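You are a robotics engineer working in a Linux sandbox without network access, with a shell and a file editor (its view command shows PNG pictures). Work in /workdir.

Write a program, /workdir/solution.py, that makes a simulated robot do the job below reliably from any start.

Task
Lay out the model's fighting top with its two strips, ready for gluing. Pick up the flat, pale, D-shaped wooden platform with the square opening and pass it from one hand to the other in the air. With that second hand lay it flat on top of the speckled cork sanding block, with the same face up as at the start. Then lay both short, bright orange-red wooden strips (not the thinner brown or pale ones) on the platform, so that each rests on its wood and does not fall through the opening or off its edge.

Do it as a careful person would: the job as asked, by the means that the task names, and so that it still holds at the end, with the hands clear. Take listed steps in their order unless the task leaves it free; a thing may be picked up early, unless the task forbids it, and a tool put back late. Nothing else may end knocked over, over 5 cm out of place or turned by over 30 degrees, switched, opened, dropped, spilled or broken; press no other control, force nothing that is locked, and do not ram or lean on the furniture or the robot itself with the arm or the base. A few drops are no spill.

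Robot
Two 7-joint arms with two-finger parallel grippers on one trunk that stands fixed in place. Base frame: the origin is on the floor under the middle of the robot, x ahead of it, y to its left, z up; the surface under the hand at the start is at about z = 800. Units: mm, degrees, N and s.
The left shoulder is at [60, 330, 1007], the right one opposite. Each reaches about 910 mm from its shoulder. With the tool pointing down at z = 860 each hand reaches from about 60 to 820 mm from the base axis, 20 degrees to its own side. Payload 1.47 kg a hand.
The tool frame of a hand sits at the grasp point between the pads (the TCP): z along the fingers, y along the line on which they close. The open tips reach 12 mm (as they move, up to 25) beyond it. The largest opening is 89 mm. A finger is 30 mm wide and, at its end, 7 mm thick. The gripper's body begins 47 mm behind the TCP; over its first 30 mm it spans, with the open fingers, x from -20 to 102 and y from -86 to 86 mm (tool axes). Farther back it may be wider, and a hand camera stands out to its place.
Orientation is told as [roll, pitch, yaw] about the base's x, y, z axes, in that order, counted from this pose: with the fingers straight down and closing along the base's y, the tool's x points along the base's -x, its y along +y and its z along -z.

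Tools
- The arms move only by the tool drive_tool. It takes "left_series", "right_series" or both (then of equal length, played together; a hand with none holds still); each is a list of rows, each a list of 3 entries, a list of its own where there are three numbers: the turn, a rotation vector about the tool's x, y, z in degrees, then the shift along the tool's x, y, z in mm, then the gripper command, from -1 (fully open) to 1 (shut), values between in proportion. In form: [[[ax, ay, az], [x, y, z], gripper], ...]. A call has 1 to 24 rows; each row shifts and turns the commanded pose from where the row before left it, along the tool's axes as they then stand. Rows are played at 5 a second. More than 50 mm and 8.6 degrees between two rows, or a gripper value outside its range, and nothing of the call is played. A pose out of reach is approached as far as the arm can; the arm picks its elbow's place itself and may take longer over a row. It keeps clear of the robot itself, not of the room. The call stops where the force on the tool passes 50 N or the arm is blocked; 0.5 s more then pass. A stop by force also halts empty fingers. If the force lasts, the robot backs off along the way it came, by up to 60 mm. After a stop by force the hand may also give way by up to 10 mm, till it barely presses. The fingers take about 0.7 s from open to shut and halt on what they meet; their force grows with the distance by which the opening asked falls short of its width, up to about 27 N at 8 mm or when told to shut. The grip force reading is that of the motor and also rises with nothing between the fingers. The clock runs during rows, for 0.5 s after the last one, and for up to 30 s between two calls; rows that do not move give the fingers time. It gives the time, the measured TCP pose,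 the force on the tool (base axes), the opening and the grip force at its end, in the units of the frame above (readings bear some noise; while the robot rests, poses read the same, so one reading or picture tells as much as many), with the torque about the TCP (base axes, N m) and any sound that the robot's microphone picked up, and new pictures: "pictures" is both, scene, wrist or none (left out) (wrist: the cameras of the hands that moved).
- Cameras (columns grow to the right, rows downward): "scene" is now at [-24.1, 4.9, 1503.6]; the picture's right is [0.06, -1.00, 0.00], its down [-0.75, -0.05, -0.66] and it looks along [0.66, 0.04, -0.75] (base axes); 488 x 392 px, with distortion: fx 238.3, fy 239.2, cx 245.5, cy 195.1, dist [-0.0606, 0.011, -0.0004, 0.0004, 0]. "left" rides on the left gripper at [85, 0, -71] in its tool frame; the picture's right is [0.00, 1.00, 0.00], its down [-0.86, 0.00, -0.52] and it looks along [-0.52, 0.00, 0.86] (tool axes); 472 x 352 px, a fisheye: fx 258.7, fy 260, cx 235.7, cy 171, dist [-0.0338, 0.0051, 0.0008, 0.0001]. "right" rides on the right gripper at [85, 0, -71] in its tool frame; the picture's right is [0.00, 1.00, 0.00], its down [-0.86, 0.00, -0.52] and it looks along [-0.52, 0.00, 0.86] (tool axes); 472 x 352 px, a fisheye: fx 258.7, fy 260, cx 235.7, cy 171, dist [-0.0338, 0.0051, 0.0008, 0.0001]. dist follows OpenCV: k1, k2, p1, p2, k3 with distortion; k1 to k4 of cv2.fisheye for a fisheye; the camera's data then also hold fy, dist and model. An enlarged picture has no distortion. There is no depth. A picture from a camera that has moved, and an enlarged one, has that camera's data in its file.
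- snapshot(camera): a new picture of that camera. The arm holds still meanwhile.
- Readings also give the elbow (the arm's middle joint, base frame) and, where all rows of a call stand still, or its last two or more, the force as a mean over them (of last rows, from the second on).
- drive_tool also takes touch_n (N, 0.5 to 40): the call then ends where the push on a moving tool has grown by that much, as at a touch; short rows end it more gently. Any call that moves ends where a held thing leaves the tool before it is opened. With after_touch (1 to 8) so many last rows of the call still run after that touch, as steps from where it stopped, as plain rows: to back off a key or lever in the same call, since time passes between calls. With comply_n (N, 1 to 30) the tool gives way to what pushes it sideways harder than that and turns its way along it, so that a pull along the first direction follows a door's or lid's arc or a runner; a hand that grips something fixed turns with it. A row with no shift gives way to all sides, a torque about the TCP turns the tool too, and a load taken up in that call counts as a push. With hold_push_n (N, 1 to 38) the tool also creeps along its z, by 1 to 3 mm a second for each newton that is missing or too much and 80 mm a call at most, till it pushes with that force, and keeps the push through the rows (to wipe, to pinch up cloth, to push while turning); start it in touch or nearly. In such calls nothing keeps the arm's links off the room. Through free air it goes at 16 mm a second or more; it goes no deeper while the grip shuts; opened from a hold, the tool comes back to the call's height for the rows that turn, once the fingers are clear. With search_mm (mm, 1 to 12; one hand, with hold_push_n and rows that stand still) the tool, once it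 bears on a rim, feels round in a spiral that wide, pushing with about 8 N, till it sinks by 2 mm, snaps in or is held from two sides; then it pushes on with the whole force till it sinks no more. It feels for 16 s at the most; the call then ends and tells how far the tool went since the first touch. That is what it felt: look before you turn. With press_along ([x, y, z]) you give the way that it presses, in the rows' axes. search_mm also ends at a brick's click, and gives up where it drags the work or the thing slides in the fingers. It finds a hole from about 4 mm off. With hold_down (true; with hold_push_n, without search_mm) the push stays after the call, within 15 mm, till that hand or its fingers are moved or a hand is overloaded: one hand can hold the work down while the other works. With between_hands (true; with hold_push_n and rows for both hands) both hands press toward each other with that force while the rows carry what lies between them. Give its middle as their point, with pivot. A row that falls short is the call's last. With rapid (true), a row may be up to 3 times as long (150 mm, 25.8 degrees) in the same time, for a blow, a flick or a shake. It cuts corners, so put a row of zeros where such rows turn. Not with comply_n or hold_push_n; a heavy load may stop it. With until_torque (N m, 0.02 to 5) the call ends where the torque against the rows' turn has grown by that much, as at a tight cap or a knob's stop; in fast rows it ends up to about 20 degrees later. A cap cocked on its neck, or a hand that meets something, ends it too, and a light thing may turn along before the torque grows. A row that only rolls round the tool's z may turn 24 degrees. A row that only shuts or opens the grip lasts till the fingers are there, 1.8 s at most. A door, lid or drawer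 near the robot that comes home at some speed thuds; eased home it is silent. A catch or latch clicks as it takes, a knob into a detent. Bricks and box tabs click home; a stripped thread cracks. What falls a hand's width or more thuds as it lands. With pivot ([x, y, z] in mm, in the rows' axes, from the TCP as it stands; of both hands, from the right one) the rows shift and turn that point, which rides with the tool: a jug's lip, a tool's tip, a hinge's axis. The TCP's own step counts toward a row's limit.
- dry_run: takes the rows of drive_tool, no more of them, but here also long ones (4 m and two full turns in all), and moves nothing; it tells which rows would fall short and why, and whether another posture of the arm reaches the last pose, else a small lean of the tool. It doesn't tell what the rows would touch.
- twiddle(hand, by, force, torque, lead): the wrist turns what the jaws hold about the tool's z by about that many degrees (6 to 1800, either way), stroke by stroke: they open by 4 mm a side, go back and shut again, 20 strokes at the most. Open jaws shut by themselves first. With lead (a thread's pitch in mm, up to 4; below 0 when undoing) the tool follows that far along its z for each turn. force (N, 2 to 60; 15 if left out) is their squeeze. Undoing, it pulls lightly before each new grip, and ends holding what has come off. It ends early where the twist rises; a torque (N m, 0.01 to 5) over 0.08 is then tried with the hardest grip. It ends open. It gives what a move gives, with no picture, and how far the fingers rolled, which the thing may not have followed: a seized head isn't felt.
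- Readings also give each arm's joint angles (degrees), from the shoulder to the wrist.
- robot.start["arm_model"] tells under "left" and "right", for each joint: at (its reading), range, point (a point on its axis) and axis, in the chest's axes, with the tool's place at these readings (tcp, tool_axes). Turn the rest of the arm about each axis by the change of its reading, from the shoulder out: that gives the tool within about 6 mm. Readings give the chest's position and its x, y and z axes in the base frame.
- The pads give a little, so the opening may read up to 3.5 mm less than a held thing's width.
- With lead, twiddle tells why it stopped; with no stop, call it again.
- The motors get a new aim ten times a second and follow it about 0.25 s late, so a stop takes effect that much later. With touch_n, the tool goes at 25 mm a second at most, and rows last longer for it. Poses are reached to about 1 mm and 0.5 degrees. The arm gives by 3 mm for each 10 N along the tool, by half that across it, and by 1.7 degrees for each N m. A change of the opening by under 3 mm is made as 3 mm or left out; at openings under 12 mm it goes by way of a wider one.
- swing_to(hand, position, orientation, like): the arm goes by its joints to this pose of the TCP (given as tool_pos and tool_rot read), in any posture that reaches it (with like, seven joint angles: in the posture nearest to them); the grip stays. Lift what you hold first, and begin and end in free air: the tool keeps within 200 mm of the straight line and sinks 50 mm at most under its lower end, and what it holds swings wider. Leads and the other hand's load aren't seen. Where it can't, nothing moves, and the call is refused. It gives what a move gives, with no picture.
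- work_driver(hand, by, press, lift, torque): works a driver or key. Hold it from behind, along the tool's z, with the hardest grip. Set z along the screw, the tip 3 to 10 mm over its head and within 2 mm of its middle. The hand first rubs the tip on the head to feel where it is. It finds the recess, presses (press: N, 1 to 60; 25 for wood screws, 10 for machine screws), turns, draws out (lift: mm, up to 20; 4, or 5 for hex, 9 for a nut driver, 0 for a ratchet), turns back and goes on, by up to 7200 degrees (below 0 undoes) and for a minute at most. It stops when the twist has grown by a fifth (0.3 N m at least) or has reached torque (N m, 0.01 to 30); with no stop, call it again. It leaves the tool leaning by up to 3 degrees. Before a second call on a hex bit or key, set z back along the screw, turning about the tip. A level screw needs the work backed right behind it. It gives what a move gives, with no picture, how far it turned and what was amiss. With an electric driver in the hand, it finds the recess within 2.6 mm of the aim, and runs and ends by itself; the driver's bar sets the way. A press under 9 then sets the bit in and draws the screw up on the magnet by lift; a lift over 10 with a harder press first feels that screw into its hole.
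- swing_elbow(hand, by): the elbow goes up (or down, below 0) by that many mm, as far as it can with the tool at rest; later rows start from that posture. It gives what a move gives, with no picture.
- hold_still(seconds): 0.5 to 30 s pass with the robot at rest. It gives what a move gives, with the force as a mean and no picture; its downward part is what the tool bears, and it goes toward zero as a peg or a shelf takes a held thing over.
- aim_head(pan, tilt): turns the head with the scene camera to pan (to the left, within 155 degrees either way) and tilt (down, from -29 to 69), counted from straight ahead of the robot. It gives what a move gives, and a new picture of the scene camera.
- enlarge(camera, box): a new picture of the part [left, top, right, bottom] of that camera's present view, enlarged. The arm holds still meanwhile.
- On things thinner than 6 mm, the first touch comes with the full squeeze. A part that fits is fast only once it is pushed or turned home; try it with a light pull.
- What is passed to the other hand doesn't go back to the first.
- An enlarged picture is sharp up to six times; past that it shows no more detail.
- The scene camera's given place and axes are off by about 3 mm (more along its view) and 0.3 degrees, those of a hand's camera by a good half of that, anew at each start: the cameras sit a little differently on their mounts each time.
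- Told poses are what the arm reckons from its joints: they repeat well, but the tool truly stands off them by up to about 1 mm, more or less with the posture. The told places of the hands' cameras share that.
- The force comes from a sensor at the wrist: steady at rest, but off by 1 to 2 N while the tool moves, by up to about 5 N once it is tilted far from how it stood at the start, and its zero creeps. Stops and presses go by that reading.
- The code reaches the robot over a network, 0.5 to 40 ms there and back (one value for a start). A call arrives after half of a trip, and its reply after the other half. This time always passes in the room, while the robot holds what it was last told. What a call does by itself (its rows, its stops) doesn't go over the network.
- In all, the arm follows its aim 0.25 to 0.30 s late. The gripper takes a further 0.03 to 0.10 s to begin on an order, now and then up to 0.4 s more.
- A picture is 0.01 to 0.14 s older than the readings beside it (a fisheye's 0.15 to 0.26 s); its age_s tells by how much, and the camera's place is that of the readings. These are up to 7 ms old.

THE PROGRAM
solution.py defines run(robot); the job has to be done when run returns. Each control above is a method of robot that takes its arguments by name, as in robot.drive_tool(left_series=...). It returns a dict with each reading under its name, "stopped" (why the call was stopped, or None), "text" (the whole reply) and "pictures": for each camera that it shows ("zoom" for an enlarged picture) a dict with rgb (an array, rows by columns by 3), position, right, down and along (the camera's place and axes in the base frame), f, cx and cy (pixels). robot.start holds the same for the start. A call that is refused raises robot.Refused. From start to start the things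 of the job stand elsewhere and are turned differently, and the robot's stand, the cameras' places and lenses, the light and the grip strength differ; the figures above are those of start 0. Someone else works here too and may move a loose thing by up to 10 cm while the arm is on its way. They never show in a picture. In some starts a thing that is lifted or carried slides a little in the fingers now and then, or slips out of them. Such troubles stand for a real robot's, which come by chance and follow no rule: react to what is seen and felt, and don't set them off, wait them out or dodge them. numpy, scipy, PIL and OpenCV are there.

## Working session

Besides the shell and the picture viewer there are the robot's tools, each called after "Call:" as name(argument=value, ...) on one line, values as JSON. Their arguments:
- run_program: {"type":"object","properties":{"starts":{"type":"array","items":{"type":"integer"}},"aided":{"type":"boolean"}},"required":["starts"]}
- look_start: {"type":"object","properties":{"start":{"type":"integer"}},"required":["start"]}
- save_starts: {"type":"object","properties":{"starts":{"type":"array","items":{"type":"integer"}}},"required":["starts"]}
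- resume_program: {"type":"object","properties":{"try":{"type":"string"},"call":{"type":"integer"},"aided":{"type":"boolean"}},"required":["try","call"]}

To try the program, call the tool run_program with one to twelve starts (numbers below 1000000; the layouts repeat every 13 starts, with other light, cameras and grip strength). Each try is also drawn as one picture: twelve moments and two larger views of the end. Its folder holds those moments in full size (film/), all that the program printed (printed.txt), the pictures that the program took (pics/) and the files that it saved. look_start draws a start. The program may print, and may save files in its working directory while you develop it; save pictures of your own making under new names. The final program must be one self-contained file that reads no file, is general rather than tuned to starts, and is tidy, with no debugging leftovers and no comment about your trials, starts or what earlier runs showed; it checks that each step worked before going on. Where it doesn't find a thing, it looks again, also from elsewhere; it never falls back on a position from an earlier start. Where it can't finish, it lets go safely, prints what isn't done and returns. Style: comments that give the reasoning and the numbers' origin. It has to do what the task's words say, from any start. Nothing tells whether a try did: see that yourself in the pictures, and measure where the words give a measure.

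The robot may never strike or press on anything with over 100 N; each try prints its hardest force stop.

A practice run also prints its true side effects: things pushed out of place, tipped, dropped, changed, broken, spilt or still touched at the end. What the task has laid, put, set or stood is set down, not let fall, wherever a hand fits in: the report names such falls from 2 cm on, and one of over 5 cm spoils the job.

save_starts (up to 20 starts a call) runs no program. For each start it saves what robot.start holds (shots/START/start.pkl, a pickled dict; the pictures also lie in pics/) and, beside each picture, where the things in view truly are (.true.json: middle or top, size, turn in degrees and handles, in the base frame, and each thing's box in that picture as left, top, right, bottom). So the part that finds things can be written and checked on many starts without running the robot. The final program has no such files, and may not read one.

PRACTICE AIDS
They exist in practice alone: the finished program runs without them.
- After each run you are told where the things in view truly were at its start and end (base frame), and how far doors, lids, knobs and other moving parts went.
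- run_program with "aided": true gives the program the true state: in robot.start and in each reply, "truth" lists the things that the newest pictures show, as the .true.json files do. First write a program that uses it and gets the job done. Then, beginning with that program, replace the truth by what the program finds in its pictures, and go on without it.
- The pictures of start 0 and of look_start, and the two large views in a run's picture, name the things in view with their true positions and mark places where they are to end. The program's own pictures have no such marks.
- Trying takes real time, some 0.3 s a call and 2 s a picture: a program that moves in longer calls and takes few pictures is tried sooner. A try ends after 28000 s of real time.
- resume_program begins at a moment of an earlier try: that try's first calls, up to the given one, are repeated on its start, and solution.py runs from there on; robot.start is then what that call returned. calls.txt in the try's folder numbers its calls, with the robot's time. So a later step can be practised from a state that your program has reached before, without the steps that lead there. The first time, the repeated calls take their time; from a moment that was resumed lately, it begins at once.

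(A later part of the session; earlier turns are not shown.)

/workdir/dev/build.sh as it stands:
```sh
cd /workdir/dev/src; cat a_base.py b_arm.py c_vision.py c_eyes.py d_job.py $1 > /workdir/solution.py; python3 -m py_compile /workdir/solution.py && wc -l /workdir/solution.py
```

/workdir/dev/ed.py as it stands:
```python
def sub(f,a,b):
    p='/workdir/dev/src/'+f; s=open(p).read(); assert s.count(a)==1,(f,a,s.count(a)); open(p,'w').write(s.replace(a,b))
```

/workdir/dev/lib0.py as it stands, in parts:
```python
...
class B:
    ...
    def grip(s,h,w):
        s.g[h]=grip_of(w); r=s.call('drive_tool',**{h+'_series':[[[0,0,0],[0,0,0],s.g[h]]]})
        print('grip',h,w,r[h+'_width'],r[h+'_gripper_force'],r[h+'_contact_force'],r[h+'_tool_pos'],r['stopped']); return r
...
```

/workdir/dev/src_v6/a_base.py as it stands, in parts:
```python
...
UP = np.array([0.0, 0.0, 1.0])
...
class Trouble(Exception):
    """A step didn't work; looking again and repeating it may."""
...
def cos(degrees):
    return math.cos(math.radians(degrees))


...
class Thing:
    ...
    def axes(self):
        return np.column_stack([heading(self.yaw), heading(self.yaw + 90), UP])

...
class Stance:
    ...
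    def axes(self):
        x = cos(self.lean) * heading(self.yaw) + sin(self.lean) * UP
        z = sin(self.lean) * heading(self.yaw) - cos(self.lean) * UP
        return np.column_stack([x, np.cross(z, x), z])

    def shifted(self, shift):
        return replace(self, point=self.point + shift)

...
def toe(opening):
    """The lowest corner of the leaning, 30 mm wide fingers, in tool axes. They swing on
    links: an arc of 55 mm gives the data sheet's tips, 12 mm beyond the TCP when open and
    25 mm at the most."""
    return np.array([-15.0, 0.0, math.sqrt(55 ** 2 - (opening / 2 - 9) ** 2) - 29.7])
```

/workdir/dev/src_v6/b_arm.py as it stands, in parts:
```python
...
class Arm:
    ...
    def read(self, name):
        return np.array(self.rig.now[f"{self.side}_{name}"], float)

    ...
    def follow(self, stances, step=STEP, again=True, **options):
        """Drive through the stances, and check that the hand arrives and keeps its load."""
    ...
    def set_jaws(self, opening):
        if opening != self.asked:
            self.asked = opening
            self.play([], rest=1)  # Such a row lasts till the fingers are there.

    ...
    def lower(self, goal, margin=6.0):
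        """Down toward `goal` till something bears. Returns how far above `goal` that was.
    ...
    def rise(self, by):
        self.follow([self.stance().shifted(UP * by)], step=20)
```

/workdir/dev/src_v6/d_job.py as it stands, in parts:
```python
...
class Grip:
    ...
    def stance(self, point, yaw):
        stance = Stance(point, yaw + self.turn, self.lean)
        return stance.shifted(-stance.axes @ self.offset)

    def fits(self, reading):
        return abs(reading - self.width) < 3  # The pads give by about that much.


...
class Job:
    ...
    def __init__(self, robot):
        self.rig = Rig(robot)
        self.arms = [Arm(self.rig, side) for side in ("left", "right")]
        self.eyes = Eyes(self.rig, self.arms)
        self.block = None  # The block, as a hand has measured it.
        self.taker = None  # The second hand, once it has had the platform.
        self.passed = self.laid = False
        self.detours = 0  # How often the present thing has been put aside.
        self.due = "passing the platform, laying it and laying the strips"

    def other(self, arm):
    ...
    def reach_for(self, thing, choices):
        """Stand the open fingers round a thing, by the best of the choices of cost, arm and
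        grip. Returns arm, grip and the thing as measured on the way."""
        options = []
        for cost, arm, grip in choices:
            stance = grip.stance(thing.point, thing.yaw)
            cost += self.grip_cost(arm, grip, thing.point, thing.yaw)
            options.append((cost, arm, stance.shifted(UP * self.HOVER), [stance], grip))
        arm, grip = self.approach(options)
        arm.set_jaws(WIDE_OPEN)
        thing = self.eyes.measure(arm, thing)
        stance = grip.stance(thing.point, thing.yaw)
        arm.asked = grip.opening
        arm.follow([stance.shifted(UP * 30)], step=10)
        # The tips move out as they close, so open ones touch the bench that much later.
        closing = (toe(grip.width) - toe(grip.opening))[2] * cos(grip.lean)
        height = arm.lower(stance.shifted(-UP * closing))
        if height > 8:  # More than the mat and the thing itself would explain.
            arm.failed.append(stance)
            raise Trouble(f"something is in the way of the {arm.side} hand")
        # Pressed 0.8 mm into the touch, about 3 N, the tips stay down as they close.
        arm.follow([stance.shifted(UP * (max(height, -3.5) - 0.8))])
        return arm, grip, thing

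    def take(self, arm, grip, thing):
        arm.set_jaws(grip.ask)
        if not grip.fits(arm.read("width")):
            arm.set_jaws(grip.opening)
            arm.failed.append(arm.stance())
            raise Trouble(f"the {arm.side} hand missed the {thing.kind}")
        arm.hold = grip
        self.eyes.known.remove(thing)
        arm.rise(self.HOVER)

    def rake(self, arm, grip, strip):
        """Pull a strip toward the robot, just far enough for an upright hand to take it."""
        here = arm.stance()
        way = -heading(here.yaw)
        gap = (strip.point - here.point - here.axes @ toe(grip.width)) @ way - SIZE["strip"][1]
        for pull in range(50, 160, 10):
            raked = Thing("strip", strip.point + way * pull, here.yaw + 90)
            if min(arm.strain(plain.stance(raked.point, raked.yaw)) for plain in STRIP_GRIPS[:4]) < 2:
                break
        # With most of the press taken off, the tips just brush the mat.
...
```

```bash
cd /workdir && cat dev/src/c_vision.py dev/src/c_eyes.py
```

```text
# ---------------------------------------------------------------------------- seeing

def trace(half, spacing):
    """Points round an outline that is symmetric about its u axis, given as its half with
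    v >= 0, anticlockwise. Rows of u, v and the outward normal."""
    outline = np.array(half + [(u, -v) for u, v in reversed(half) if v], float)
    rows = []
    for a, b in zip(outline, np.roll(outline, -1, axis=0)):
        length = np.linalg.norm(b - a)
        normal = np.array([b[1] - a[1], a[0] - b[0]]) / length
        for along in np.arange(spacing / 2, length, spacing):
            rows.append([*(a + (b - a) * along / length), *normal])
    return np.array(rows)


def pattern(edges, inside=()):
    """What a thing should look like: rows of u, v, three weights for the Matcher's three
    layers, and how much lower an edge shows where it faces the camera. A full match is 1."""
    count = sum(len(points) for points, _ in edges)
    share = 0.5 if inside else 1.0
    rows = [[u, v, share * nu / count, share * nv / count, 0, wall]
            for points, wall in edges for u, v, nu, nv in points]
    return np.array(rows + [[u, v, 0, 0, share / len(inside), 0] for u, v in inside])


# The platform's pale deck inside its darker rim, and its square opening with the notch, as
# measured in enlarged pictures. The rim stands 1 mm above the deck. The block's wall has the
# tint of its top, so its near edge shows at its foot.
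DECK = [(25.9, 34.4), (-6, 34.4), (-13, 33.1), (-17.3, 31), (-19.7, 28.4), (-22.8, 24),
        (-24.8, 13.7), (-25.9, 0)]
OPENING = [(14.1, 15.6), (-14.3, 15.6), (-14.3, 3.75), (-18.3, 3.75)]
PATTERN = {
    "platform": pattern([(trace(DECK, 1.5), -1), (trace(OPENING, 1.5) * [1, 1, -1, -1], 0)]),
    "block": pattern([(trace([(55, 31), (-55, 31)], 2), SIZE["block"][2])],
                     [(u, v) for u in range(-48, 49, 6) for v in range(-24, 25, 6)]),
}


def blur(image, sigma):
    return cv2.GaussianBlur(image, (0, 0), sigma)


def shrink(mask, cells):
    return cv2.erode(mask, np.ones((2 * round(cells) + 1,) * 2))


def lookup(image, pixels):
    """Interpolated values at an array (rows by columns by 2) of pixel places; 0 outside."""
    return cv2.remap(image, pixels.astype(np.float32), None, cv2.INTER_LINEAR)


def best_fit(score, spread):
    """The parameters near zero that maximise `score`, by a cross-entropy search: matches of
    edges are too bumpy for a gradient."""
    dice = np.random.default_rng(0)
    best, spread = np.zeros(len(spread)), np.array(spread, float)
    for _ in range(20):
        samples = best + spread * dice.standard_normal((300, len(best)))
        elite = samples[np.argsort(-score(samples))[:24]]
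        best, spread = elite.mean(axis=0), 0.4 * spread + 0.7 * elite.std(axis=0)
    return best


class View:
    """A picture with its camera's place and lens."""

    def __init__(self, picture):
        self.lens = picture
        self.rgb = np.asarray(picture["rgb"], np.float32)
        self.eye = np.array(picture["position"], float)
        self.axes = np.column_stack([picture[name] for name in ("right", "down", "along")])
        self.size = np.array(self.rgb.shape[1::-1])

    def project(self, points):
        """OpenCV's lens models, without the tangential terms, which are under a pixel."""
        x, y, z = np.moveaxis((points - self.eye) @ self.axes, -1, 0)
        lens, radius = self.lens, np.hypot(x, y) + 1e-9
        slope = radius / np.maximum(z, 1e-3)
        if lens.get("model") == "fisheye":
            slope = np.arctan2(radius, z)
            slope = slope * np.polyval([*lens["dist"][::-1], 1], slope ** 2)
        elif "dist" in lens:
            k1, k2, _, _, k3 = lens["dist"]
            slope = slope * np.polyval([k3, k2, k1, 1], np.minimum(slope, 2) ** 2)
        return np.stack([lens["cx"] + lens["f"] * slope * x / radius,
                         lens["cy"] + lens.get("fy", lens["f"]) * slope * y / radius], axis=-1)

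    def along_ray(self, points, z):
        """Where the lines of sight through these points reach the height z."""
        return self.eye + (points - self.eye) * (z - self.eye[2]) / (points[..., 2:] - self.eye[2])

    def shows(self, points):
        pixels = self.project(points)
        return ((pixels > 2) & (pixels < self.size - 3)).all(axis=-1)


class Plan:
    """A view redrawn as a map of the level plane through `centre`, at `mm` per cell, where
    flat things have their true shape and size. Colours are kept as the logarithms of red
    and blue over green, which shadows and the lamp's brightness leave alone."""

    def __init__(self, view, centre, radius, mm):
        self.view, self.centre, self.mm = view, centre, mm
        self.middle = round(radius / mm)
        steps = np.arange(-self.middle, self.middle + 1) * mm
        x, y = np.meshgrid(steps, steps)
        points = centre + np.stack([x, y, 0 * x], axis=-1)
        self.shown = view.shows(points).astype(np.float32)
        colours = blur(lookup(view.rgb, view.project(points)), 0.8)
        red, green, blue = np.moveaxis(np.log(colours + 4), -1, 0)  # 4 drowns the grain of black.
        self.red, self.blue, self.light = red - green, blue - green, green

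    def place(self, column, row):
        return self.centre + (np.array([column, row, self.middle]) - self.middle) * self.mm

    def cells(self, points):
        flat = self.view.along_ray(points, self.centre[2]) - self.centre
        return flat[..., :2] / self.mm + self.middle

    def hide(self, points):
        """Mark what lies behind a solid with these corners as not shown."""
        cv2.fillConvexPoly(self.shown, cv2.convexHull(self.cells(points).round().astype(np.int32)), 0)

    def speckle(self):
        """From 0 to 1, how much each cell looks like cork. Wood grain and edges vary in one
        direction only, by under 0.6 % a mm in the other; cork varies by three times that in
        all. The mat's grid does too, but it is green."""
        dy, dx = np.gradient(blur(self.light, 0.5 / self.mm), self.mm)
        xx, yy, xy = (blur(product, 2 / self.mm) for product in (dx * dx, dy * dy, dx * dy))
        least = np.sqrt(np.maximum((xx + yy) / 2 - np.hypot((xx - yy) / 2, xy), 0))
        return np.clip((least - 0.006) / 0.012, 0, 1) * (blur(self.red, 2 / self.mm) > 0.12)

    def strips(self):
        """Bright orange-red patches of a strip's size. Strips measure 0.67 to 0.83 in red and
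        under -0.3 in blue; brown and pale wood is less red, and red paint is over 1."""
        lit = (self.red + self.light > math.log(45)) & (self.shown > 0)  # Darker, tints are noise.
        count, labels, stats, _ = cv2.connectedComponentsWithStats(np.uint8((self.red > 0.52) & lit))
        strips = []
        for label in range(1, count):
            if stats[label, cv2.CC_STAT_AREA] * self.mm ** 2 < 100:  # A strip's top has 270 mm2.
                continue
            rows, columns = np.nonzero(labels == label)
            spreads, axes = np.linalg.eigh(np.cov(columns, rows))
            width, length = np.sqrt(12 * np.maximum(spreads, 0)) * self.mm  # As for a rectangle.
            orange = (0.58 < np.percentile(self.red[rows, columns], 70) < 1
                      and np.median(self.blue[rows, columns]) < -0.2)
            # 54 by 5 mm, give or take the blur and the side wall that may show.
            if orange and 46 < length < 62 and 2.5 < width < 10:
                strips.append(Thing("strip", self.place(columns.mean(), rows.mean()),
                                    bearing(axes[:, 1]), 1.0))
        return strips

    def bare_bench(self):
        """Cells of plain bench: reddish, with no edge stronger than its grain, and nearly as
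        bright as the brightest such wood, which the floor beneath it is not."""
        tints = np.dstack([self.red, self.blue, 0.35 * self.light])
        contrast = cv2.morphologyEx(tints, cv2.MORPH_GRADIENT, np.ones((5, 5))).max(axis=2)
        wood = (self.red > 0.1) & (contrast < 0.15) & (self.shown > 0)
        return wood & (self.light > np.percentile(self.light * wood, 95) - 0.5)


class Matcher:
    """Matches the pattern of the platform or the block against three layers of a plan: the
    way in which a tint falls off, along x and along y, and the cork's speckle."""

    def __init__(self, kind, plan, least_shown):
        self.kind, self.plan, self.pattern = kind, plan, PATTERN[kind]
        self.least_shown = least_shown  # With less of the pattern in view, the score sinks.
        # `step` is the change of tint at a faint edge. Stronger ones count little more, so
        # that shape decides and not contrast.
        if kind == "platform":  # The deck is less yellow than any wood round it, and not green.
            tint, sigma, step = plan.blue + np.minimum(plan.red, 0), max(1.0, 0.4 / plan.mm), 0.04
            fill = 0 * tint
        else:  # Cork is yellower than the bench, once its speckles are blurred away.
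            tint, sigma, step = -plan.blue, 1.5 / plan.mm, 0.05
            fill = 2 * plan.speckle() - 1
        slope = -np.dstack(np.gradient(blur(tint, sigma))[::-1]) * math.sqrt(2 * math.pi) * sigma / step
        slope /= np.sqrt(1 + (slope ** 2).sum(axis=2, keepdims=True))
        slope *= (cv2.dilate(plan.red, np.ones((5, 5))) > 0)[..., None]  # Not the mat's own lines.
        self.shown = shrink(plan.shown, 1.5 * sigma + 1)
        self.layers = (np.dstack([slope, fill]) * self.shown[..., None]).astype(np.float32)

    def search(self, count=2):
        """The best rough matches in the whole plan. Steps of 5 degrees miss no edge by more
        than 3 mm."""
        half = math.ceil(np.hypot(*self.pattern[:, :2].T).max() / self.plan.mm) + 1
        layers = cv2.copyMakeBorder(self.layers, half, half, half, half, cv2.BORDER_CONSTANT)
        best = np.full(self.shown.shape, -1, np.float32)
        yaws = np.zeros_like(best)
        for yaw in range(0, PERIOD[self.kind], 5):
            turn = np.array([[cos(yaw), sin(yaw)], [-sin(yaw), cos(yaw)]])
            columns, rows = np.round(self.pattern[:, :2] @ turn / self.plan.mm + half).astype(int).T
            stencil = np.zeros((2 * half + 1, 2 * half + 1, 3), np.float32)
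            np.add.at(stencil, (rows, columns),
                      np.column_stack([self.pattern[:, 2:4] @ turn, self.pattern[:, 4]]))
            score = cv2.matchTemplate(layers, stencil, cv2.TM_CCORR)
            yaws[score > best] = yaw
            best = np.maximum(best, score)
        things = []
        for _ in range(count):
            column, row = cv2.minMaxLoc(best)[3]
            things.append(Thing(self.kind, self.plan.place(column, row), float(yaws[row, column])))
            cv2.circle(best, (column, row), half // 2, -1, -1)
        return things

    def support(self, points, axes):
        """For poses (n by 3, n by 3 by 3): how well they fit, and the share that is in view."""
        flat = axes[:, :, :2].transpose(0, 2, 1)
        places = points[:, None] + self.pattern[:, :2] @ flat
        weights = self.pattern[:, 2:4] @ flat
        facing = ((self.plan.view.eye - places) * weights).sum(axis=2) > 0
        cells = self.plan.cells(places - (facing * self.pattern[:, 5])[..., None] * axes[:, None, :, 2])
        weights[..., 2] = self.pattern[:, 4]
        return ((lookup(self.layers, cells) * weights).sum(axis=(1, 2)),
                lookup(self.shown, cells) @ np.linalg.norm(self.pattern[:, 2:5], axis=1))

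    def fit(self, thing, spread, yaw=0.0, pivot=None):
        """The thing at its best fit, and its pitch there. `spread` tells how far to seek along
        and about axes that head toward `yaw` and pass through `pivot`."""
        frame = Thing(self.kind, thing.point if pivot is None else pivot, yaw)

        def poses(changes):
            turns = Rotation.from_rotvec(changes[:, 3:] @ frame.axes.T, degrees=True).as_matrix()
            pivots = frame.point + changes[:, :3] @ frame.axes.T
            return pivots + turns @ (thing.point - frame.point), turns @ thing.axes

        change = best_fit(lambda changes: self.support(*poses(changes))[0], spread)
        points, axes = poses(change[None])
        (hits,), (shown,) = self.support(points, axes)
        # One picture tells the height poorly: keep the known one, along the line of sight.
        pivot = frame.point + frame.axes @ change[:3]
        point = points[0] - pivot + self.plan.view.along_ray(pivot, frame.point[2])
        score = float(hits / max(shown, self.least_shown))
        return Thing(self.kind, point, thing.yaw + change[5], score), change[4]


class Eyes:
    """Finds the things of the job and remembers where those lie that no hand holds."""

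    # Half the side of a patch that is searched in one enlarged picture, and the patches'
    # spacing. They overlap by more than the block's diagonal.
    TILE, SPACING = 230.0, 320.0
    ASTRAY = 35.0  # The head errs by up to 20 mm; a thing that is further off than this was moved.
    RADIUS = {"platform": 80.0, "block": 105.0, "strip": 65.0}  # About half a diagonal plus ASTRAY.
    # Tops' heights: the thin things may lie on the bench or on the mat, so take the mean.
    TOP = {"platform": BENCH + 4.5, "block": BENCH + 30, "strip": BENCH + 4.5}
    # The platform scores 0.65 to 0.9 and the block 0.7 to 0.9; tools and sawdust stay under
    # 0.6. Where a thing is expected, less will do.
    LIKELY = 0.5
    SURE = {"platform": 0.6, "block": 0.7, "strip": 0.0}
    # Worth a closer look. In a patch's coarse picture a blurred camera loses the speckles.
    FAINT = {"platform": 0.45, "block": 0.35, "strip": 0.0}

    def __init__(self, rig, arms):
        self.rig, self.arms = rig, arms
        self.pan, self.tilt = rig.now["head pan, tilt"]
        self.known = []
        # Where a search begins: at first in the middle of the head's view.
        self.hint = at_height(650 * heading(self.pan), BENCH)
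        self.bench = None  # A Plan of the whole bench, with no arm in the way.

    def all(self, kind):
        return [thing for thing in self.known if thing.kind == kind]

    def missing(self, kind):
        held = sum(arm.hold is not None and arm.hold.kind == kind for arm in self.arms)
        return len(self.all(kind)) + held < COUNT[kind]

    def forget(self, thing):
        """A thing has moved; whatever lay on or under it, within half the block's length,
        may have moved too."""
        self.known = [other for other in self.known if apart(other.point, thing.point) > 60]
        self.hint = at_height(thing.point, BENCH)

    def snapshot(self, camera):
        return View(self.rig.call("snapshot", camera=camera)["pictures"][camera])

    def enlarge(self, camera, whole, point, radius):
        """The part of the view round a point; no less than a twelfth of it, as that is
        already twice the enlargement which shows more."""
        ring = whole.project(point + radius * np.array([heading(a) for a in range(0, 360, 30)]))
        low = np.clip(np.minimum(ring.min(axis=0), ring.mean(axis=0) - whole.size / 24), 0, whole.size)
        high = np.clip(np.maximum(ring.max(axis=0), ring.mean(axis=0) + whole.size / 24), 0, whole.size)
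        if (high - low).min() < 20 or (high - low > 0.8 * whole.size).any():
            return whole  # The point is barely in view, or there is nothing to gain.
        box = [int(edge) for edge in (*low, *high)]
        return View(self.rig.call("enlarge", camera=camera, box=box)["pictures"]["zoom"])

    def plan(self, camera, view, centre, radius, mm):
        plan = Plan(view, centre, radius, mm)
        for arm in self.arms:
            if arm.side == camera:
                for part in arm.parts():
                    plan.hide(part)
        return plan

    def sightings(self, camera, view, kind, centre, radius, least_shown=0.33, expected=None):
        """Whatever looks like a thing of this kind with its top at the height of `centre`.
        Fingers and their load may hide two thirds of it."""
        # About one cell for each pixel of an enlarged picture; cork needs no finer than 1 mm.
        plan = self.plan(camera, view, centre, radius, max(radius / 190, 1.0 if kind == "block" else 0))
        loads = [arm.load() for arm in self.arms if arm.hold and arm.side == camera]
        for thing in loads + self.all({"block": "platform", "platform": "strip"}.get(kind)):
            plan.hide(thing.hull(1.5))
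        if kind == "strip":
            return plan.strips()
        # The fit takes up the rough match's steps; for the platform also 2 % in scale, from
        # the camera's place, and for the block the wall that the rough match leaves out.
        height = view.eye[2] - centre[2]
        spread = [1.5, 1.5, 0.02 * height, 0, 0, 3] if kind == "platform" else [6, 6, 0, 0, 0, 4]
        matcher = Matcher(kind, plan, least_shown)
        guesses = matcher.search()
        if expected and kind == "platform":  # A strip's edge on it can lead the rough match astray.
            guesses.append(expected)
        return [matcher.fit(guess, spread)[0] for guess in guesses]

    def confirm(self, camera, view, thing, **options):
        """The thing as a close view shows it, or None if it isn't there. Of several matches
        the one wins that has shifted and turned least; 20 mm or 90 degrees cost 0.1."""
        best, seen, radius = self.LIKELY, None, self.RADIUS[thing.kind]
        for other in self.sightings(camera, view, thing.kind, thing.point, radius, **options):
            turn = wrap(other.yaw - thing.yaw, PERIOD[thing.kind])
            distance = apart(other.point, thing.point)
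            merit = other.score - distance / 200 - abs(turn) / 900
            if distance < self.ASTRAY and merit > best:
                best, seen = merit, replace(other, yaw=thing.yaw + turn)
        return seen

    def measure(self, arm, thing, *beside):
        """Look at a known thing, and those beside it, with the camera of a hand that is near."""
        view = self.enlarge(arm.side, self.snapshot(arm.side), thing.point, self.RADIUS[thing.kind])
        seen = [self.confirm(arm.side, view, each, expected=each) for each in (thing, *beside)]
        self.known = [each for each in self.known if each not in (thing, *beside)]
        for each, found in zip((thing, *beside), seen):
            if not found:
                self.forget(each)
                raise Trouble(f"the {each.kind} isn't where it was")
        self.known += seen
        if abs(seen[0].yaw - thing.yaw) > 15:  # Too much for the way that the hand has planned.
            raise Trouble(f"the {thing.kind} has turned")
        return seen[0]

    def measure_hold(self, arm):
        """The grip on the platform as it is now: it may have slid along the pads or tipped
        between them."""
        grip, stance, load = arm.hold, arm.stance(), arm.load()
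        view = self.enlarge(arm.side, self.snapshot(arm.side), load.point, 55)
        pivot = at_height(stance.point + stance.axes @ toe(grip.width), load.point[2])
        matcher = Matcher("platform", self.plan(arm.side, view, load.point, 60, 0.5), 0.33)
        # A fit that may tip always matches a little better, so it has to win clearly.
        fits = [matcher.fit(load, [4, 1.5, 2, 0, tip, 0], stance.yaw, pivot) for tip in (0, 8, 20)]
        seen, pitch = max(fits, key=lambda fit: fit[0].score - 0.05 * (fit[1] != 0))
        if seen.score < self.SURE["platform"]:
            raise Trouble(f"the platform sits askew in the {arm.side} hand")
        offset = (seen.point - stance.point) @ stance.axes * [1, 0, 1]  # The pads centre it.
        return replace(grip, offset=offset, lean=stance.lean + pitch)

    def cork_shows(self, arm):
        """Whether cork shows all over the held platform's opening, 6 mm in from its edges."""
        load = arm.load()
        plan = Plan(self.enlarge(arm.side, self.snapshot(arm.side), load.point, 40), load.point, 25, 0.5)
        places = load.point + corners((-8, 0, 8), (-9, 0, 9), (0,)) @ load.axes.T
        return lookup(plan.speckle().astype(np.float32), plan.cells(places)[None]).min() > 0.7

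    def turn_head(self, turn):
        """Turn the head from where it first looked, and free its view. A parked arm's elbow
        leans back, into the middle of the picture if the work lies toward that shoulder.
        With the hand 620 mm out, the upper arm has tipped over to the far side."""
        if abs(self.rig.now["head pan, tilt"][0] - self.pan - turn) > 5:
            self.rig.call("aim_head", pan=self.pan + turn, tilt=self.tilt)
        for arm in self.arms:
            if not arm.hold and abs(bearing(arm.shoulder) - self.pan) < 60:
                arm.park(radius=620)

    def lookouts(self):
        """The cameras to search with, each named once it stands in a new place: the head,
        then each free hand from two places over the bench and from its side, then the head
        turned either way."""
        self.turn_head(0)
        yield "scene"
        for arm in sorted(self.arms, key=lambda arm: apart(arm.shoulder, self.hint)):
            for direction in () if arm.hold else (20, -20, arm.ASIDE):
                arm.park(direction)
                yield arm.side
        for turn in (40, -40):
            self.turn_head(turn)
            yield "scene"

    def tiles(self, whole):
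        """The middles of the patches that are in view, ahead and about in reach, the likeliest
        first."""
        steps = np.arange(-4, 5) * self.SPACING
        grid = self.hint + corners(steps, steps, (0,)) @ Thing("block", self.hint, self.pan).axes.T
        centres = [centre for centre in grid
                   if min(apart(centre, arm.shoulder) for arm in self.arms) < 1000
                   and centre @ heading(self.pan) > 100
                   and whole.shows(centre + corners((-80, 80), (-80, 80), (0,))).any()]
        return sorted(centres, key=lambda centre: apart(centre, self.hint))

    def settled(self, thing, view):
        """A strip's sighting assumes the bench's height; its line of sight may end higher."""
        for base in self.all("platform") + self.all("block"):
            point = view.along_ray(thing.point, base.point[2] + THIN)
            if thing.kind == "strip" and base.margin(point) > 0:
                return replace(thing, point=point)
        return thing

    def search(self, kind):
        """Look round till no thing of this kind is missing. Returns whether that came true."""
        for count, camera in enumerate(self.lookouts()):
            whole, old = self.snapshot(camera), self.known[:]
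            if count == 0 and not any(arm.hold for arm in self.arms):
                self.bench = Plan(whole, at_height(500 * heading(self.pan), BENCH), 600, 3)
            for centre in self.tiles(whole):
                # The nine nearest patches are searched for the other things too, while at it.
                near = apart(centre, self.hint) < 1.5 * self.SPACING
                if self.missing(kind) or (near and any(map(self.missing, COUNT))):
                    self.search_tile(camera, whole, centre)
            self.known = [thing if thing in old else self.settled(thing, whole) for thing in self.known]
            if not self.missing(kind):
                return True
        return False

    def search_tile(self, camera, whole, centre):
        view = self.enlarge(camera, whole, centre, self.TILE)
        for kind in filter(self.missing, COUNT):
            for guess in self.sightings(camera, view, kind, at_height(centre, self.TOP[kind]), self.TILE):
                # Within half a strip's length of a known strip, it is the same one.
                fresh = all(apart(whole.along_ray(guess.point, other.point[2]), other.point) > 25
                            for other in self.all(kind))
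                if fresh and self.missing(kind) and guess.score > self.FAINT[kind]:
                    self.examine(camera, whole, guess)

    def examine(self, camera, whole, guess):
        """Take a guess for known if it bears a closer look."""
        close = self.enlarge(camera, whole, guess.point, self.RADIUS[guess.kind])
        heights, options = [self.TOP[guess.kind]], {}
        if guess.kind == "platform":
            heights.append(self.TOP["block"] + THIN)
            options["least_shown"] = 0.7  # Any corner passes for a third of its outline.
        seen = [self.confirm(camera, close, replace(guess, point=close.along_ray(guess.point, z)), **options)
                for z in heights]
        best = max(filter(None, seen), key=lambda thing: thing.score, default=None)
        if best and best.score > self.SURE[guess.kind]:
            self.known.append(best)

    def free_spots(self):
        """Places on the bare bench, 30 mm apart, with room all round for the open hand's
        fingers (52 mm) and the head's error."""
        room = 75
        clearance = cv2.distanceTransform(np.uint8(self.bench.bare_bench()), cv2.DIST_L2, 5)
        rows, columns = np.nonzero(clearance[::10, ::10] * self.bench.mm > room)
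        spots = [self.bench.place(10 * column, 10 * row) for row, column in zip(rows, columns)]
        return [spot for spot in spots if all(thing.margin(spot) < -room for thing in self.known)]
```

```bash
cd /workdir && cat dev/src/z_debug.py; ls; ls tries 2>/dev/null | tail -30
```

```text
import builtins
_dbg=open('debug.txt','w',buffering=1)
def dprint(*a): builtins.print(*a,file=_dbg)
def print(*a): builtins.print(*a); dprint('PRINT',*a)
np.set_printoptions(precision=1,suppress=True,linewidth=200)
_call=Rig.call; _TAG=['']
def _logged(self,name,**k):
    r=_call(self,name,**k); self.n=getattr(self,'n',0)+1
    if name=='drive_tool':
        h='left' if 'left_series' in k else 'right'
        dprint(self.n,f"t{r['t']:.0f}",h[0],len(k[h+'_series']),'p',np.array(r[h+'_tool_pos']),'r',np.array(r[h+'_tool_rot']).round(),'q',np.array(r[h+'_joint angles']).astype(int),'ez',int(r[h+'_elbow'][2]),'w',r[h+'_width'],'F',np.array(r[h+'_contact_force']),('' if not r['stopped'] else 'TOUCH' if 'changed by' in r['stopped'] else r['stopped'][:110]))
    elif name=='dry_run':
        if 'every row is in reach' not in r['text']: dprint(self.n,'DRY',r['text'][:170].replace('\n',' '))
    elif name in('snapshot','enlarge'): dprint(self.n,name,k)
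    elif name=='swing_to':
        h=k['hand']; dprint(self.n,f"t{r['t']:.0f}",'SWING',h,'p',np.array(r[h+'_tool_pos']),'q',np.array(r[h+'_joint angles']).astype(int),'ez',int(r[h+'_elbow'][2]),r['stopped'])
    else: dprint(self.n,name,k,r['stopped'])
    if r.get('pictures') and 'truth' in r:
        import pickle
        with open('log.pkl','ab') as f: pickle.dump(dict(n=self.n,name=name,args=k,pic=list(r['pictures'].values())[0],truth=r['truth'],now={a:b for a,b in self.now.items() if a not in('pictures','truth','text','arm_model')},tag='/'.join(_TAG[1:]),hold={a.side:(a.hold.kind,a.hold.turn,a.hold.lean,a.hold.offset) for a in _ARMS if a.hold}),f)
    return r
Rig.call=_logged
def _trace(cls,name):
    f=getattr(cls,name)
    def g(self,*a,**k):
        dprint('>>',name,*[x.side if isinstance(x,Arm) else (x.kind,x.point,round(x.yaw,1)) if isinstance(x,Thing) else '' if callable(x) or isinstance(x,(list,View)) or hasattr(x,'__next__') else (x.purpose,x.turn,x.lean) if isinstance(x,Grip) else x for x in a])
        _TAG.append(name)
        try: r=f(self,*a,**k)
        finally: _TAG.pop()
        if name in('approach','lower'): dprint('<<',name,r if name=='lower' else (r[0].side,(r[1].purpose,r[1].turn,r[1].lean) if isinstance(r[1],Grip) else r[1]))
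        return r
    setattr(cls,name,g)
for _n in ('size_up_block','reach_for','take','rake','put_aside','stand_aside','pass_platform','fetch_platform','lay_platform','lay_strip','set_down','approach','back_off'): _trace(Job,_n)
for _n in ('measure','measure_hold','cork_shows','search','search_tile'): _trace(Eyes,_n)
_NAMES={'platform':'fighting top','block':'sanding block','strip':'notched trestletree'}
def _err(rig,t):
    T=[x for x in rig.now.get('truth',[]) if x['name']==_NAMES[t.kind]]
    if not T: return ''
    x=min(T,key=lambda x:apart(x['centre'],t.point)); d=t.point-np.array(x['centre'])-UP*x['size'][2]/2
    return f"err {d} {wrap(t.yaw-x['yaw'],PERIOD[t.kind]):.1f} tilt {x.get('tilt')}"
_sight=Eyes.sightings
def _sightings(self,camera,view,kind,centre,radius,**k):
    r=_sight(self,camera,view,kind,centre,radius,**k)
    for t in r:
        if t.score>0.5 or radius<200: dprint('   SIGHT',camera,kind,int(radius),t.point,f'{t.yaw:.1f} s{t.score:.2f}',_err(self.rig,t))
    return r
Eyes.sightings=_sightings
_mh=Eyes.measure_hold
def _measure_hold(self,arm):
    dprint('   HOLD before',arm.hold.offset,round(arm.hold.lean,1),_err(self.rig,arm.load()))
    g=_mh(self,arm); old=arm.hold; arm.hold=g
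    dprint('   HOLD after',g.offset,round(g.lean,1),_err(self.rig,arm.load())); arm.hold=old
    return g
Eyes.measure_hold=_measure_hold
_strips=Plan.strips
def _pstrips(self):
    r=_strips(self)
    for b in getattr(self,'blobs',[]):
        if b[1]>35 and b[2]<14: dprint('      blob',b[0],f'{b[1]:.1f} x {b[2]:.1f} red {b[3]:.2f} blue {b[4]:.2f}')
    return r
Plan.strips=_pstrips
_trace(Arm,'lower')
_ARMS=[]
_ai=Arm.__init__
def _arm_init(self,*a): _ai(self,*a); _ARMS.append(self)
Arm.__init__=_arm_init

_lc=Job.laying_cost
def _laying_cost(self,arm,block):
    r=_lc(self,arm,block); dprint('   laying_cost',arm.side,round(r,1)); return r
Job.laying_cost=_laying_cost
_lower=Arm.lower
def _lower2(self,goal,**k):
    def near(): 
        T=[x for x in self.rig.now.get('truth',[]) if x['name'] in _NAMES.values()]
        return [(x['name'][:4],np.array(x['centre']),x['yaw']) for x in T if apart(x['centre'],goal.point)<130]
    dprint('   TRUE before lower',near()); r=_lower(self,goal,**k); dprint('   TRUE after lower',near()); return r
Arm.lower=_lower2
__pycache__
dev
pics
runs
shots
solution.py
start0
```

```bash
cd /workdir && cat dev/ed.py && PYTHONPATH=dev:$PYTHONPATH python - <<'EOF'
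from ed import sub
sub('d_job.py', '''        self.detours = 0  # How often the present thing has been put aside.
''', '''        self.detours = 0  # How often the present thing has been put aside.
        self.missed = False  # Whether the fingers closed on nothing the last time.
''')
sub('d_job.py', '''        # The tips move out as they close, so open ones touch the bench that much later.
        closing = (toe(grip.width) - toe(grip.opening))[2] * cos(grip.lean)
        height = arm.lower(stance.shifted(-UP * closing))
        if height > 8:  # More than the mat and the thing itself would explain.
            arm.failed.append(stance)
            raise Trouble(f"something is in the way of the {arm.side} hand")
        # Pressed 0.8 mm into the touch, about 3 N, the tips stay down as they close.
        arm.follow([stance.shifted(UP * (max(height, -3.5) - 0.8))])
        return arm, grip, thing

    def take(self, arm, grip, thing):
        arm.set_jaws(grip.ask)
        if not grip.fits(arm.read("width")):
''', '''        # The tips move out as they close, so open ones touch the bench that much later.
        closing = (toe(grip.width) - toe(grip.opening))[2] * cos(grip.lean)
        aside, height = self.touch_down(arm, stance.shifted(-UP * closing))
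        # Pressed 0.8 mm into the touch, about 3 N, the tips stay down as they close.
        arm.follow([stance.shifted(aside + UP * (max(height, -3.5) - 0.8))])
        return arm, grip, thing

    def touch_down(self, arm, stance):
        """Lower the open fingers till they bear. Returns how far beside and above the stance."""
        first = arm.lower(stance)
        if first > 8:  # More than the mat and the thing itself would explain.
            arm.failed.append(stance)
            raise Trouble(f"something is in the way of the {arm.side} hand")
        aside, height = np.zeros(3), first
        # After a miss, or higher than the mat explains, a fingertip may stand on a flat tool
        # beside the thing. The opening has 3 mm to spare for feeling whether it gets lower.
        for by in (3, -3, 0) if self.missed or first > 3 else ():
            arm.rise(4)
            aside = by * stance.axes[:, 1]
            height = arm.lower(stance.shifted(aside))
            if height < first - 1.5:
                break
        return aside, height

    def take(self, arm, grip, thing):
        arm.set_jaws(grip.ask)
        self.missed = not grip.fits(arm.read("width"))
        if self.missed:
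''')
EOF
sh dev/build.sh z_debug.py; ls runs | tail -10
```

```text
def sub(f,a,b):
    p='/workdir/dev/src/'+f; s=open(p).read(); assert s.count(a)==1,(f,a,s.count(a)); open(p,'w').write(s.replace(a,b))
1463 /workdir/solution.py
050_start134
050_start135
051_start130
051_start135
052_start135
053_start135
054_start135
055_start135
056_start135
057_start135
```

Call:
run_program(starts=[130], aided=true)

```text
start 130: the program ran to its end; ended at 249 s after 174 calls; force stops 0; side effects: none; picture: runs/058_start130/film.png
truly, at the start (base frame, mm): fighting top middle [822.0, 140.0, 805.0], turned 86.0 degrees; sanding block middle [507.0, 55.0, 815.0], turned 39.0 degrees; notched trestletree middle [732.0, -151.0, 805.0], turned -131.0 degrees; notched trestletree middle [413.0, 328.0, 802.0], turned 162.0 degrees; pin vice middle [721.0, 241.0, 810.0], turned -22.0 degrees; marker cap middle [755.0, 326.0, 807.0], turned 156.0 degrees; glue tube middle [748.0, 256.0, 807.0], turned -141.0 degrees; steel rule middle [761.0, 320.0, 803.0], turned 151.0 degrees; black bottle cap middle [789.0, 225.0, 807.0], turned -90.0 degrees; nail file middle [782.0, 199.0, 805.0], turned -12.0 degrees; cotton rag middle [740.0, -348.0, 801.0], its own corners [[664.0, -294.0, 801.0], [665.0, -296.0, 803.0], [815.0, -298.0, 802.0], [814.0, -297.0, 801.0]], 52% lying open; paper scrap middle [795.0, 248.0, 804.0], its own corners [[770.0, 260.0, 803.0], [774.0, 213.0, 803.0], [834.0, 238.0, 804.0], [815.0, 269.0, 806.0]], 100% lying open; lime strip middle [806.0, 282.0, 804.0], turned 151.0 degrees; flat marker middle [807.0, 303.0, 807.0], turned 156.0 degrees
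truly, at the end (base frame, mm): fighting top middle [507.0, 58.0, 832.0], turned -141.0 degrees; sanding block middle [507.0, 55.0, 815.0], turned 39.0 degrees; notched trestletree middle [522.0, 36.0, 835.0], turned -141.0 degrees; notched trestletree middle [489.0, 76.0, 835.0], turned -141.0 degrees
truly, parts that move: drill switch turns from -12 (shut) to 12 (open) degrees: -12 at the start, -12 to -12 on the way, -12 at the end; drill quill slides from 0 (shut) to 30 (open) mm: -0 at the start, -0 to -0 on the way, -0 at the end; drill feed lever turns from 0 (shut) to 60 (open) degrees: -0 at the start, -0 to -0 on the way, -0 at the end; drill chuck turns from 0 (shut) to 360 (open) degrees: 0 at the start, 0 to 0 on the way, 0 at the end
Done: the platform lies on the block with both strips on it.
```

```bash
cd /workdir && ls runs/058_start130 && grep -n -E "lower|PRINT|take|reach_for" runs/058_start130/debug.txt | grep -v TRUE | head -60
```

```text
calls.txt
debug.txt
film
film.png
log.pkl
pics
printed.txt
solution.py
57:>> reach_for ('platform', array([829.4, 149.7, 804.5]), np.float64(87.0)) 
71:>> lower Stance(point=array([816.8, 142.6, 826.1]), yaw=np.float64(-3.8510692618612126), lean=45)
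77:<< lower 4.601613269596896
81:>> lower Stance(point=array([816.6, 139.6, 826.1]), yaw=np.float64(-3.8510692618612126), lean=45)
87:<< lower 1.9016132695968508
90:>> take left ('carry', -90, 45) ('platform', array([821.6, 142.3, 804.5]), np.float64(86.1))
101:>> lower Stance(point=array([555.8, 218. , 826. ]), yaw=-42.99608328319974, lean=45)
105:<< lower -0.023314433661880685
118:>> reach_for ('platform', array([559.4, 214.7, 803. ]), 47.0) 
132:>> lower Stance(point=array([548.1, 205.3, 820.3]), yaw=np.float64(47.10519626678396), lean=58)
136:<< lower 0.2014330791187149
139:>> take left ('pass', 0, 58) ('platform', array([557.7, 215.6, 803. ]), np.float64(47.1))
176:>> lower Stance(point=array([481. ,  36.5, 844.9]), yaw=np.float64(398.8816312337645), lean=np.float64(59.90003786341563))
180:<< lower 1.1867741711214421
198:>> reach_for ('strip', array([ 737.4, -145.7,  804.5]), 46.9) 
212:>> lower Stance(point=array([ 737.6, -148. ,  829. ]), yaw=48.6511276276325, lean=10)
216:<< lower 0.7885947215647775
219:>> take right ('carry', 0, 10) ('strip', array([ 734.3, -151.7,  804.5]), 48.7)
235:>> lower Stance(point=array([526.9,  39.8, 860.1]), yaw=np.float64(399.0037557057045), lean=10)
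239:<< lower -0.44077303732842665
259:>> reach_for ('strip', array([411. , 336.6, 804.5]), 163.7) 
272:>> lower Stance(point=array([419.1, 328.1, 829. ]), yaw=342.1582290814903, lean=10)
276:<< lower -1.3114052784351315
279:>> take left ('carry', 180, 10) ('strip', array([414.4, 329.7, 804.5]), 162.2)
295:>> lower Stance(point=array([493. ,  79.5, 860.1]), yaw=np.float64(399.0923884934926), lean=10)
299:<< lower 0.05922696267157335
321:PRINT Done: the platform lies on the block with both strips on it.
```

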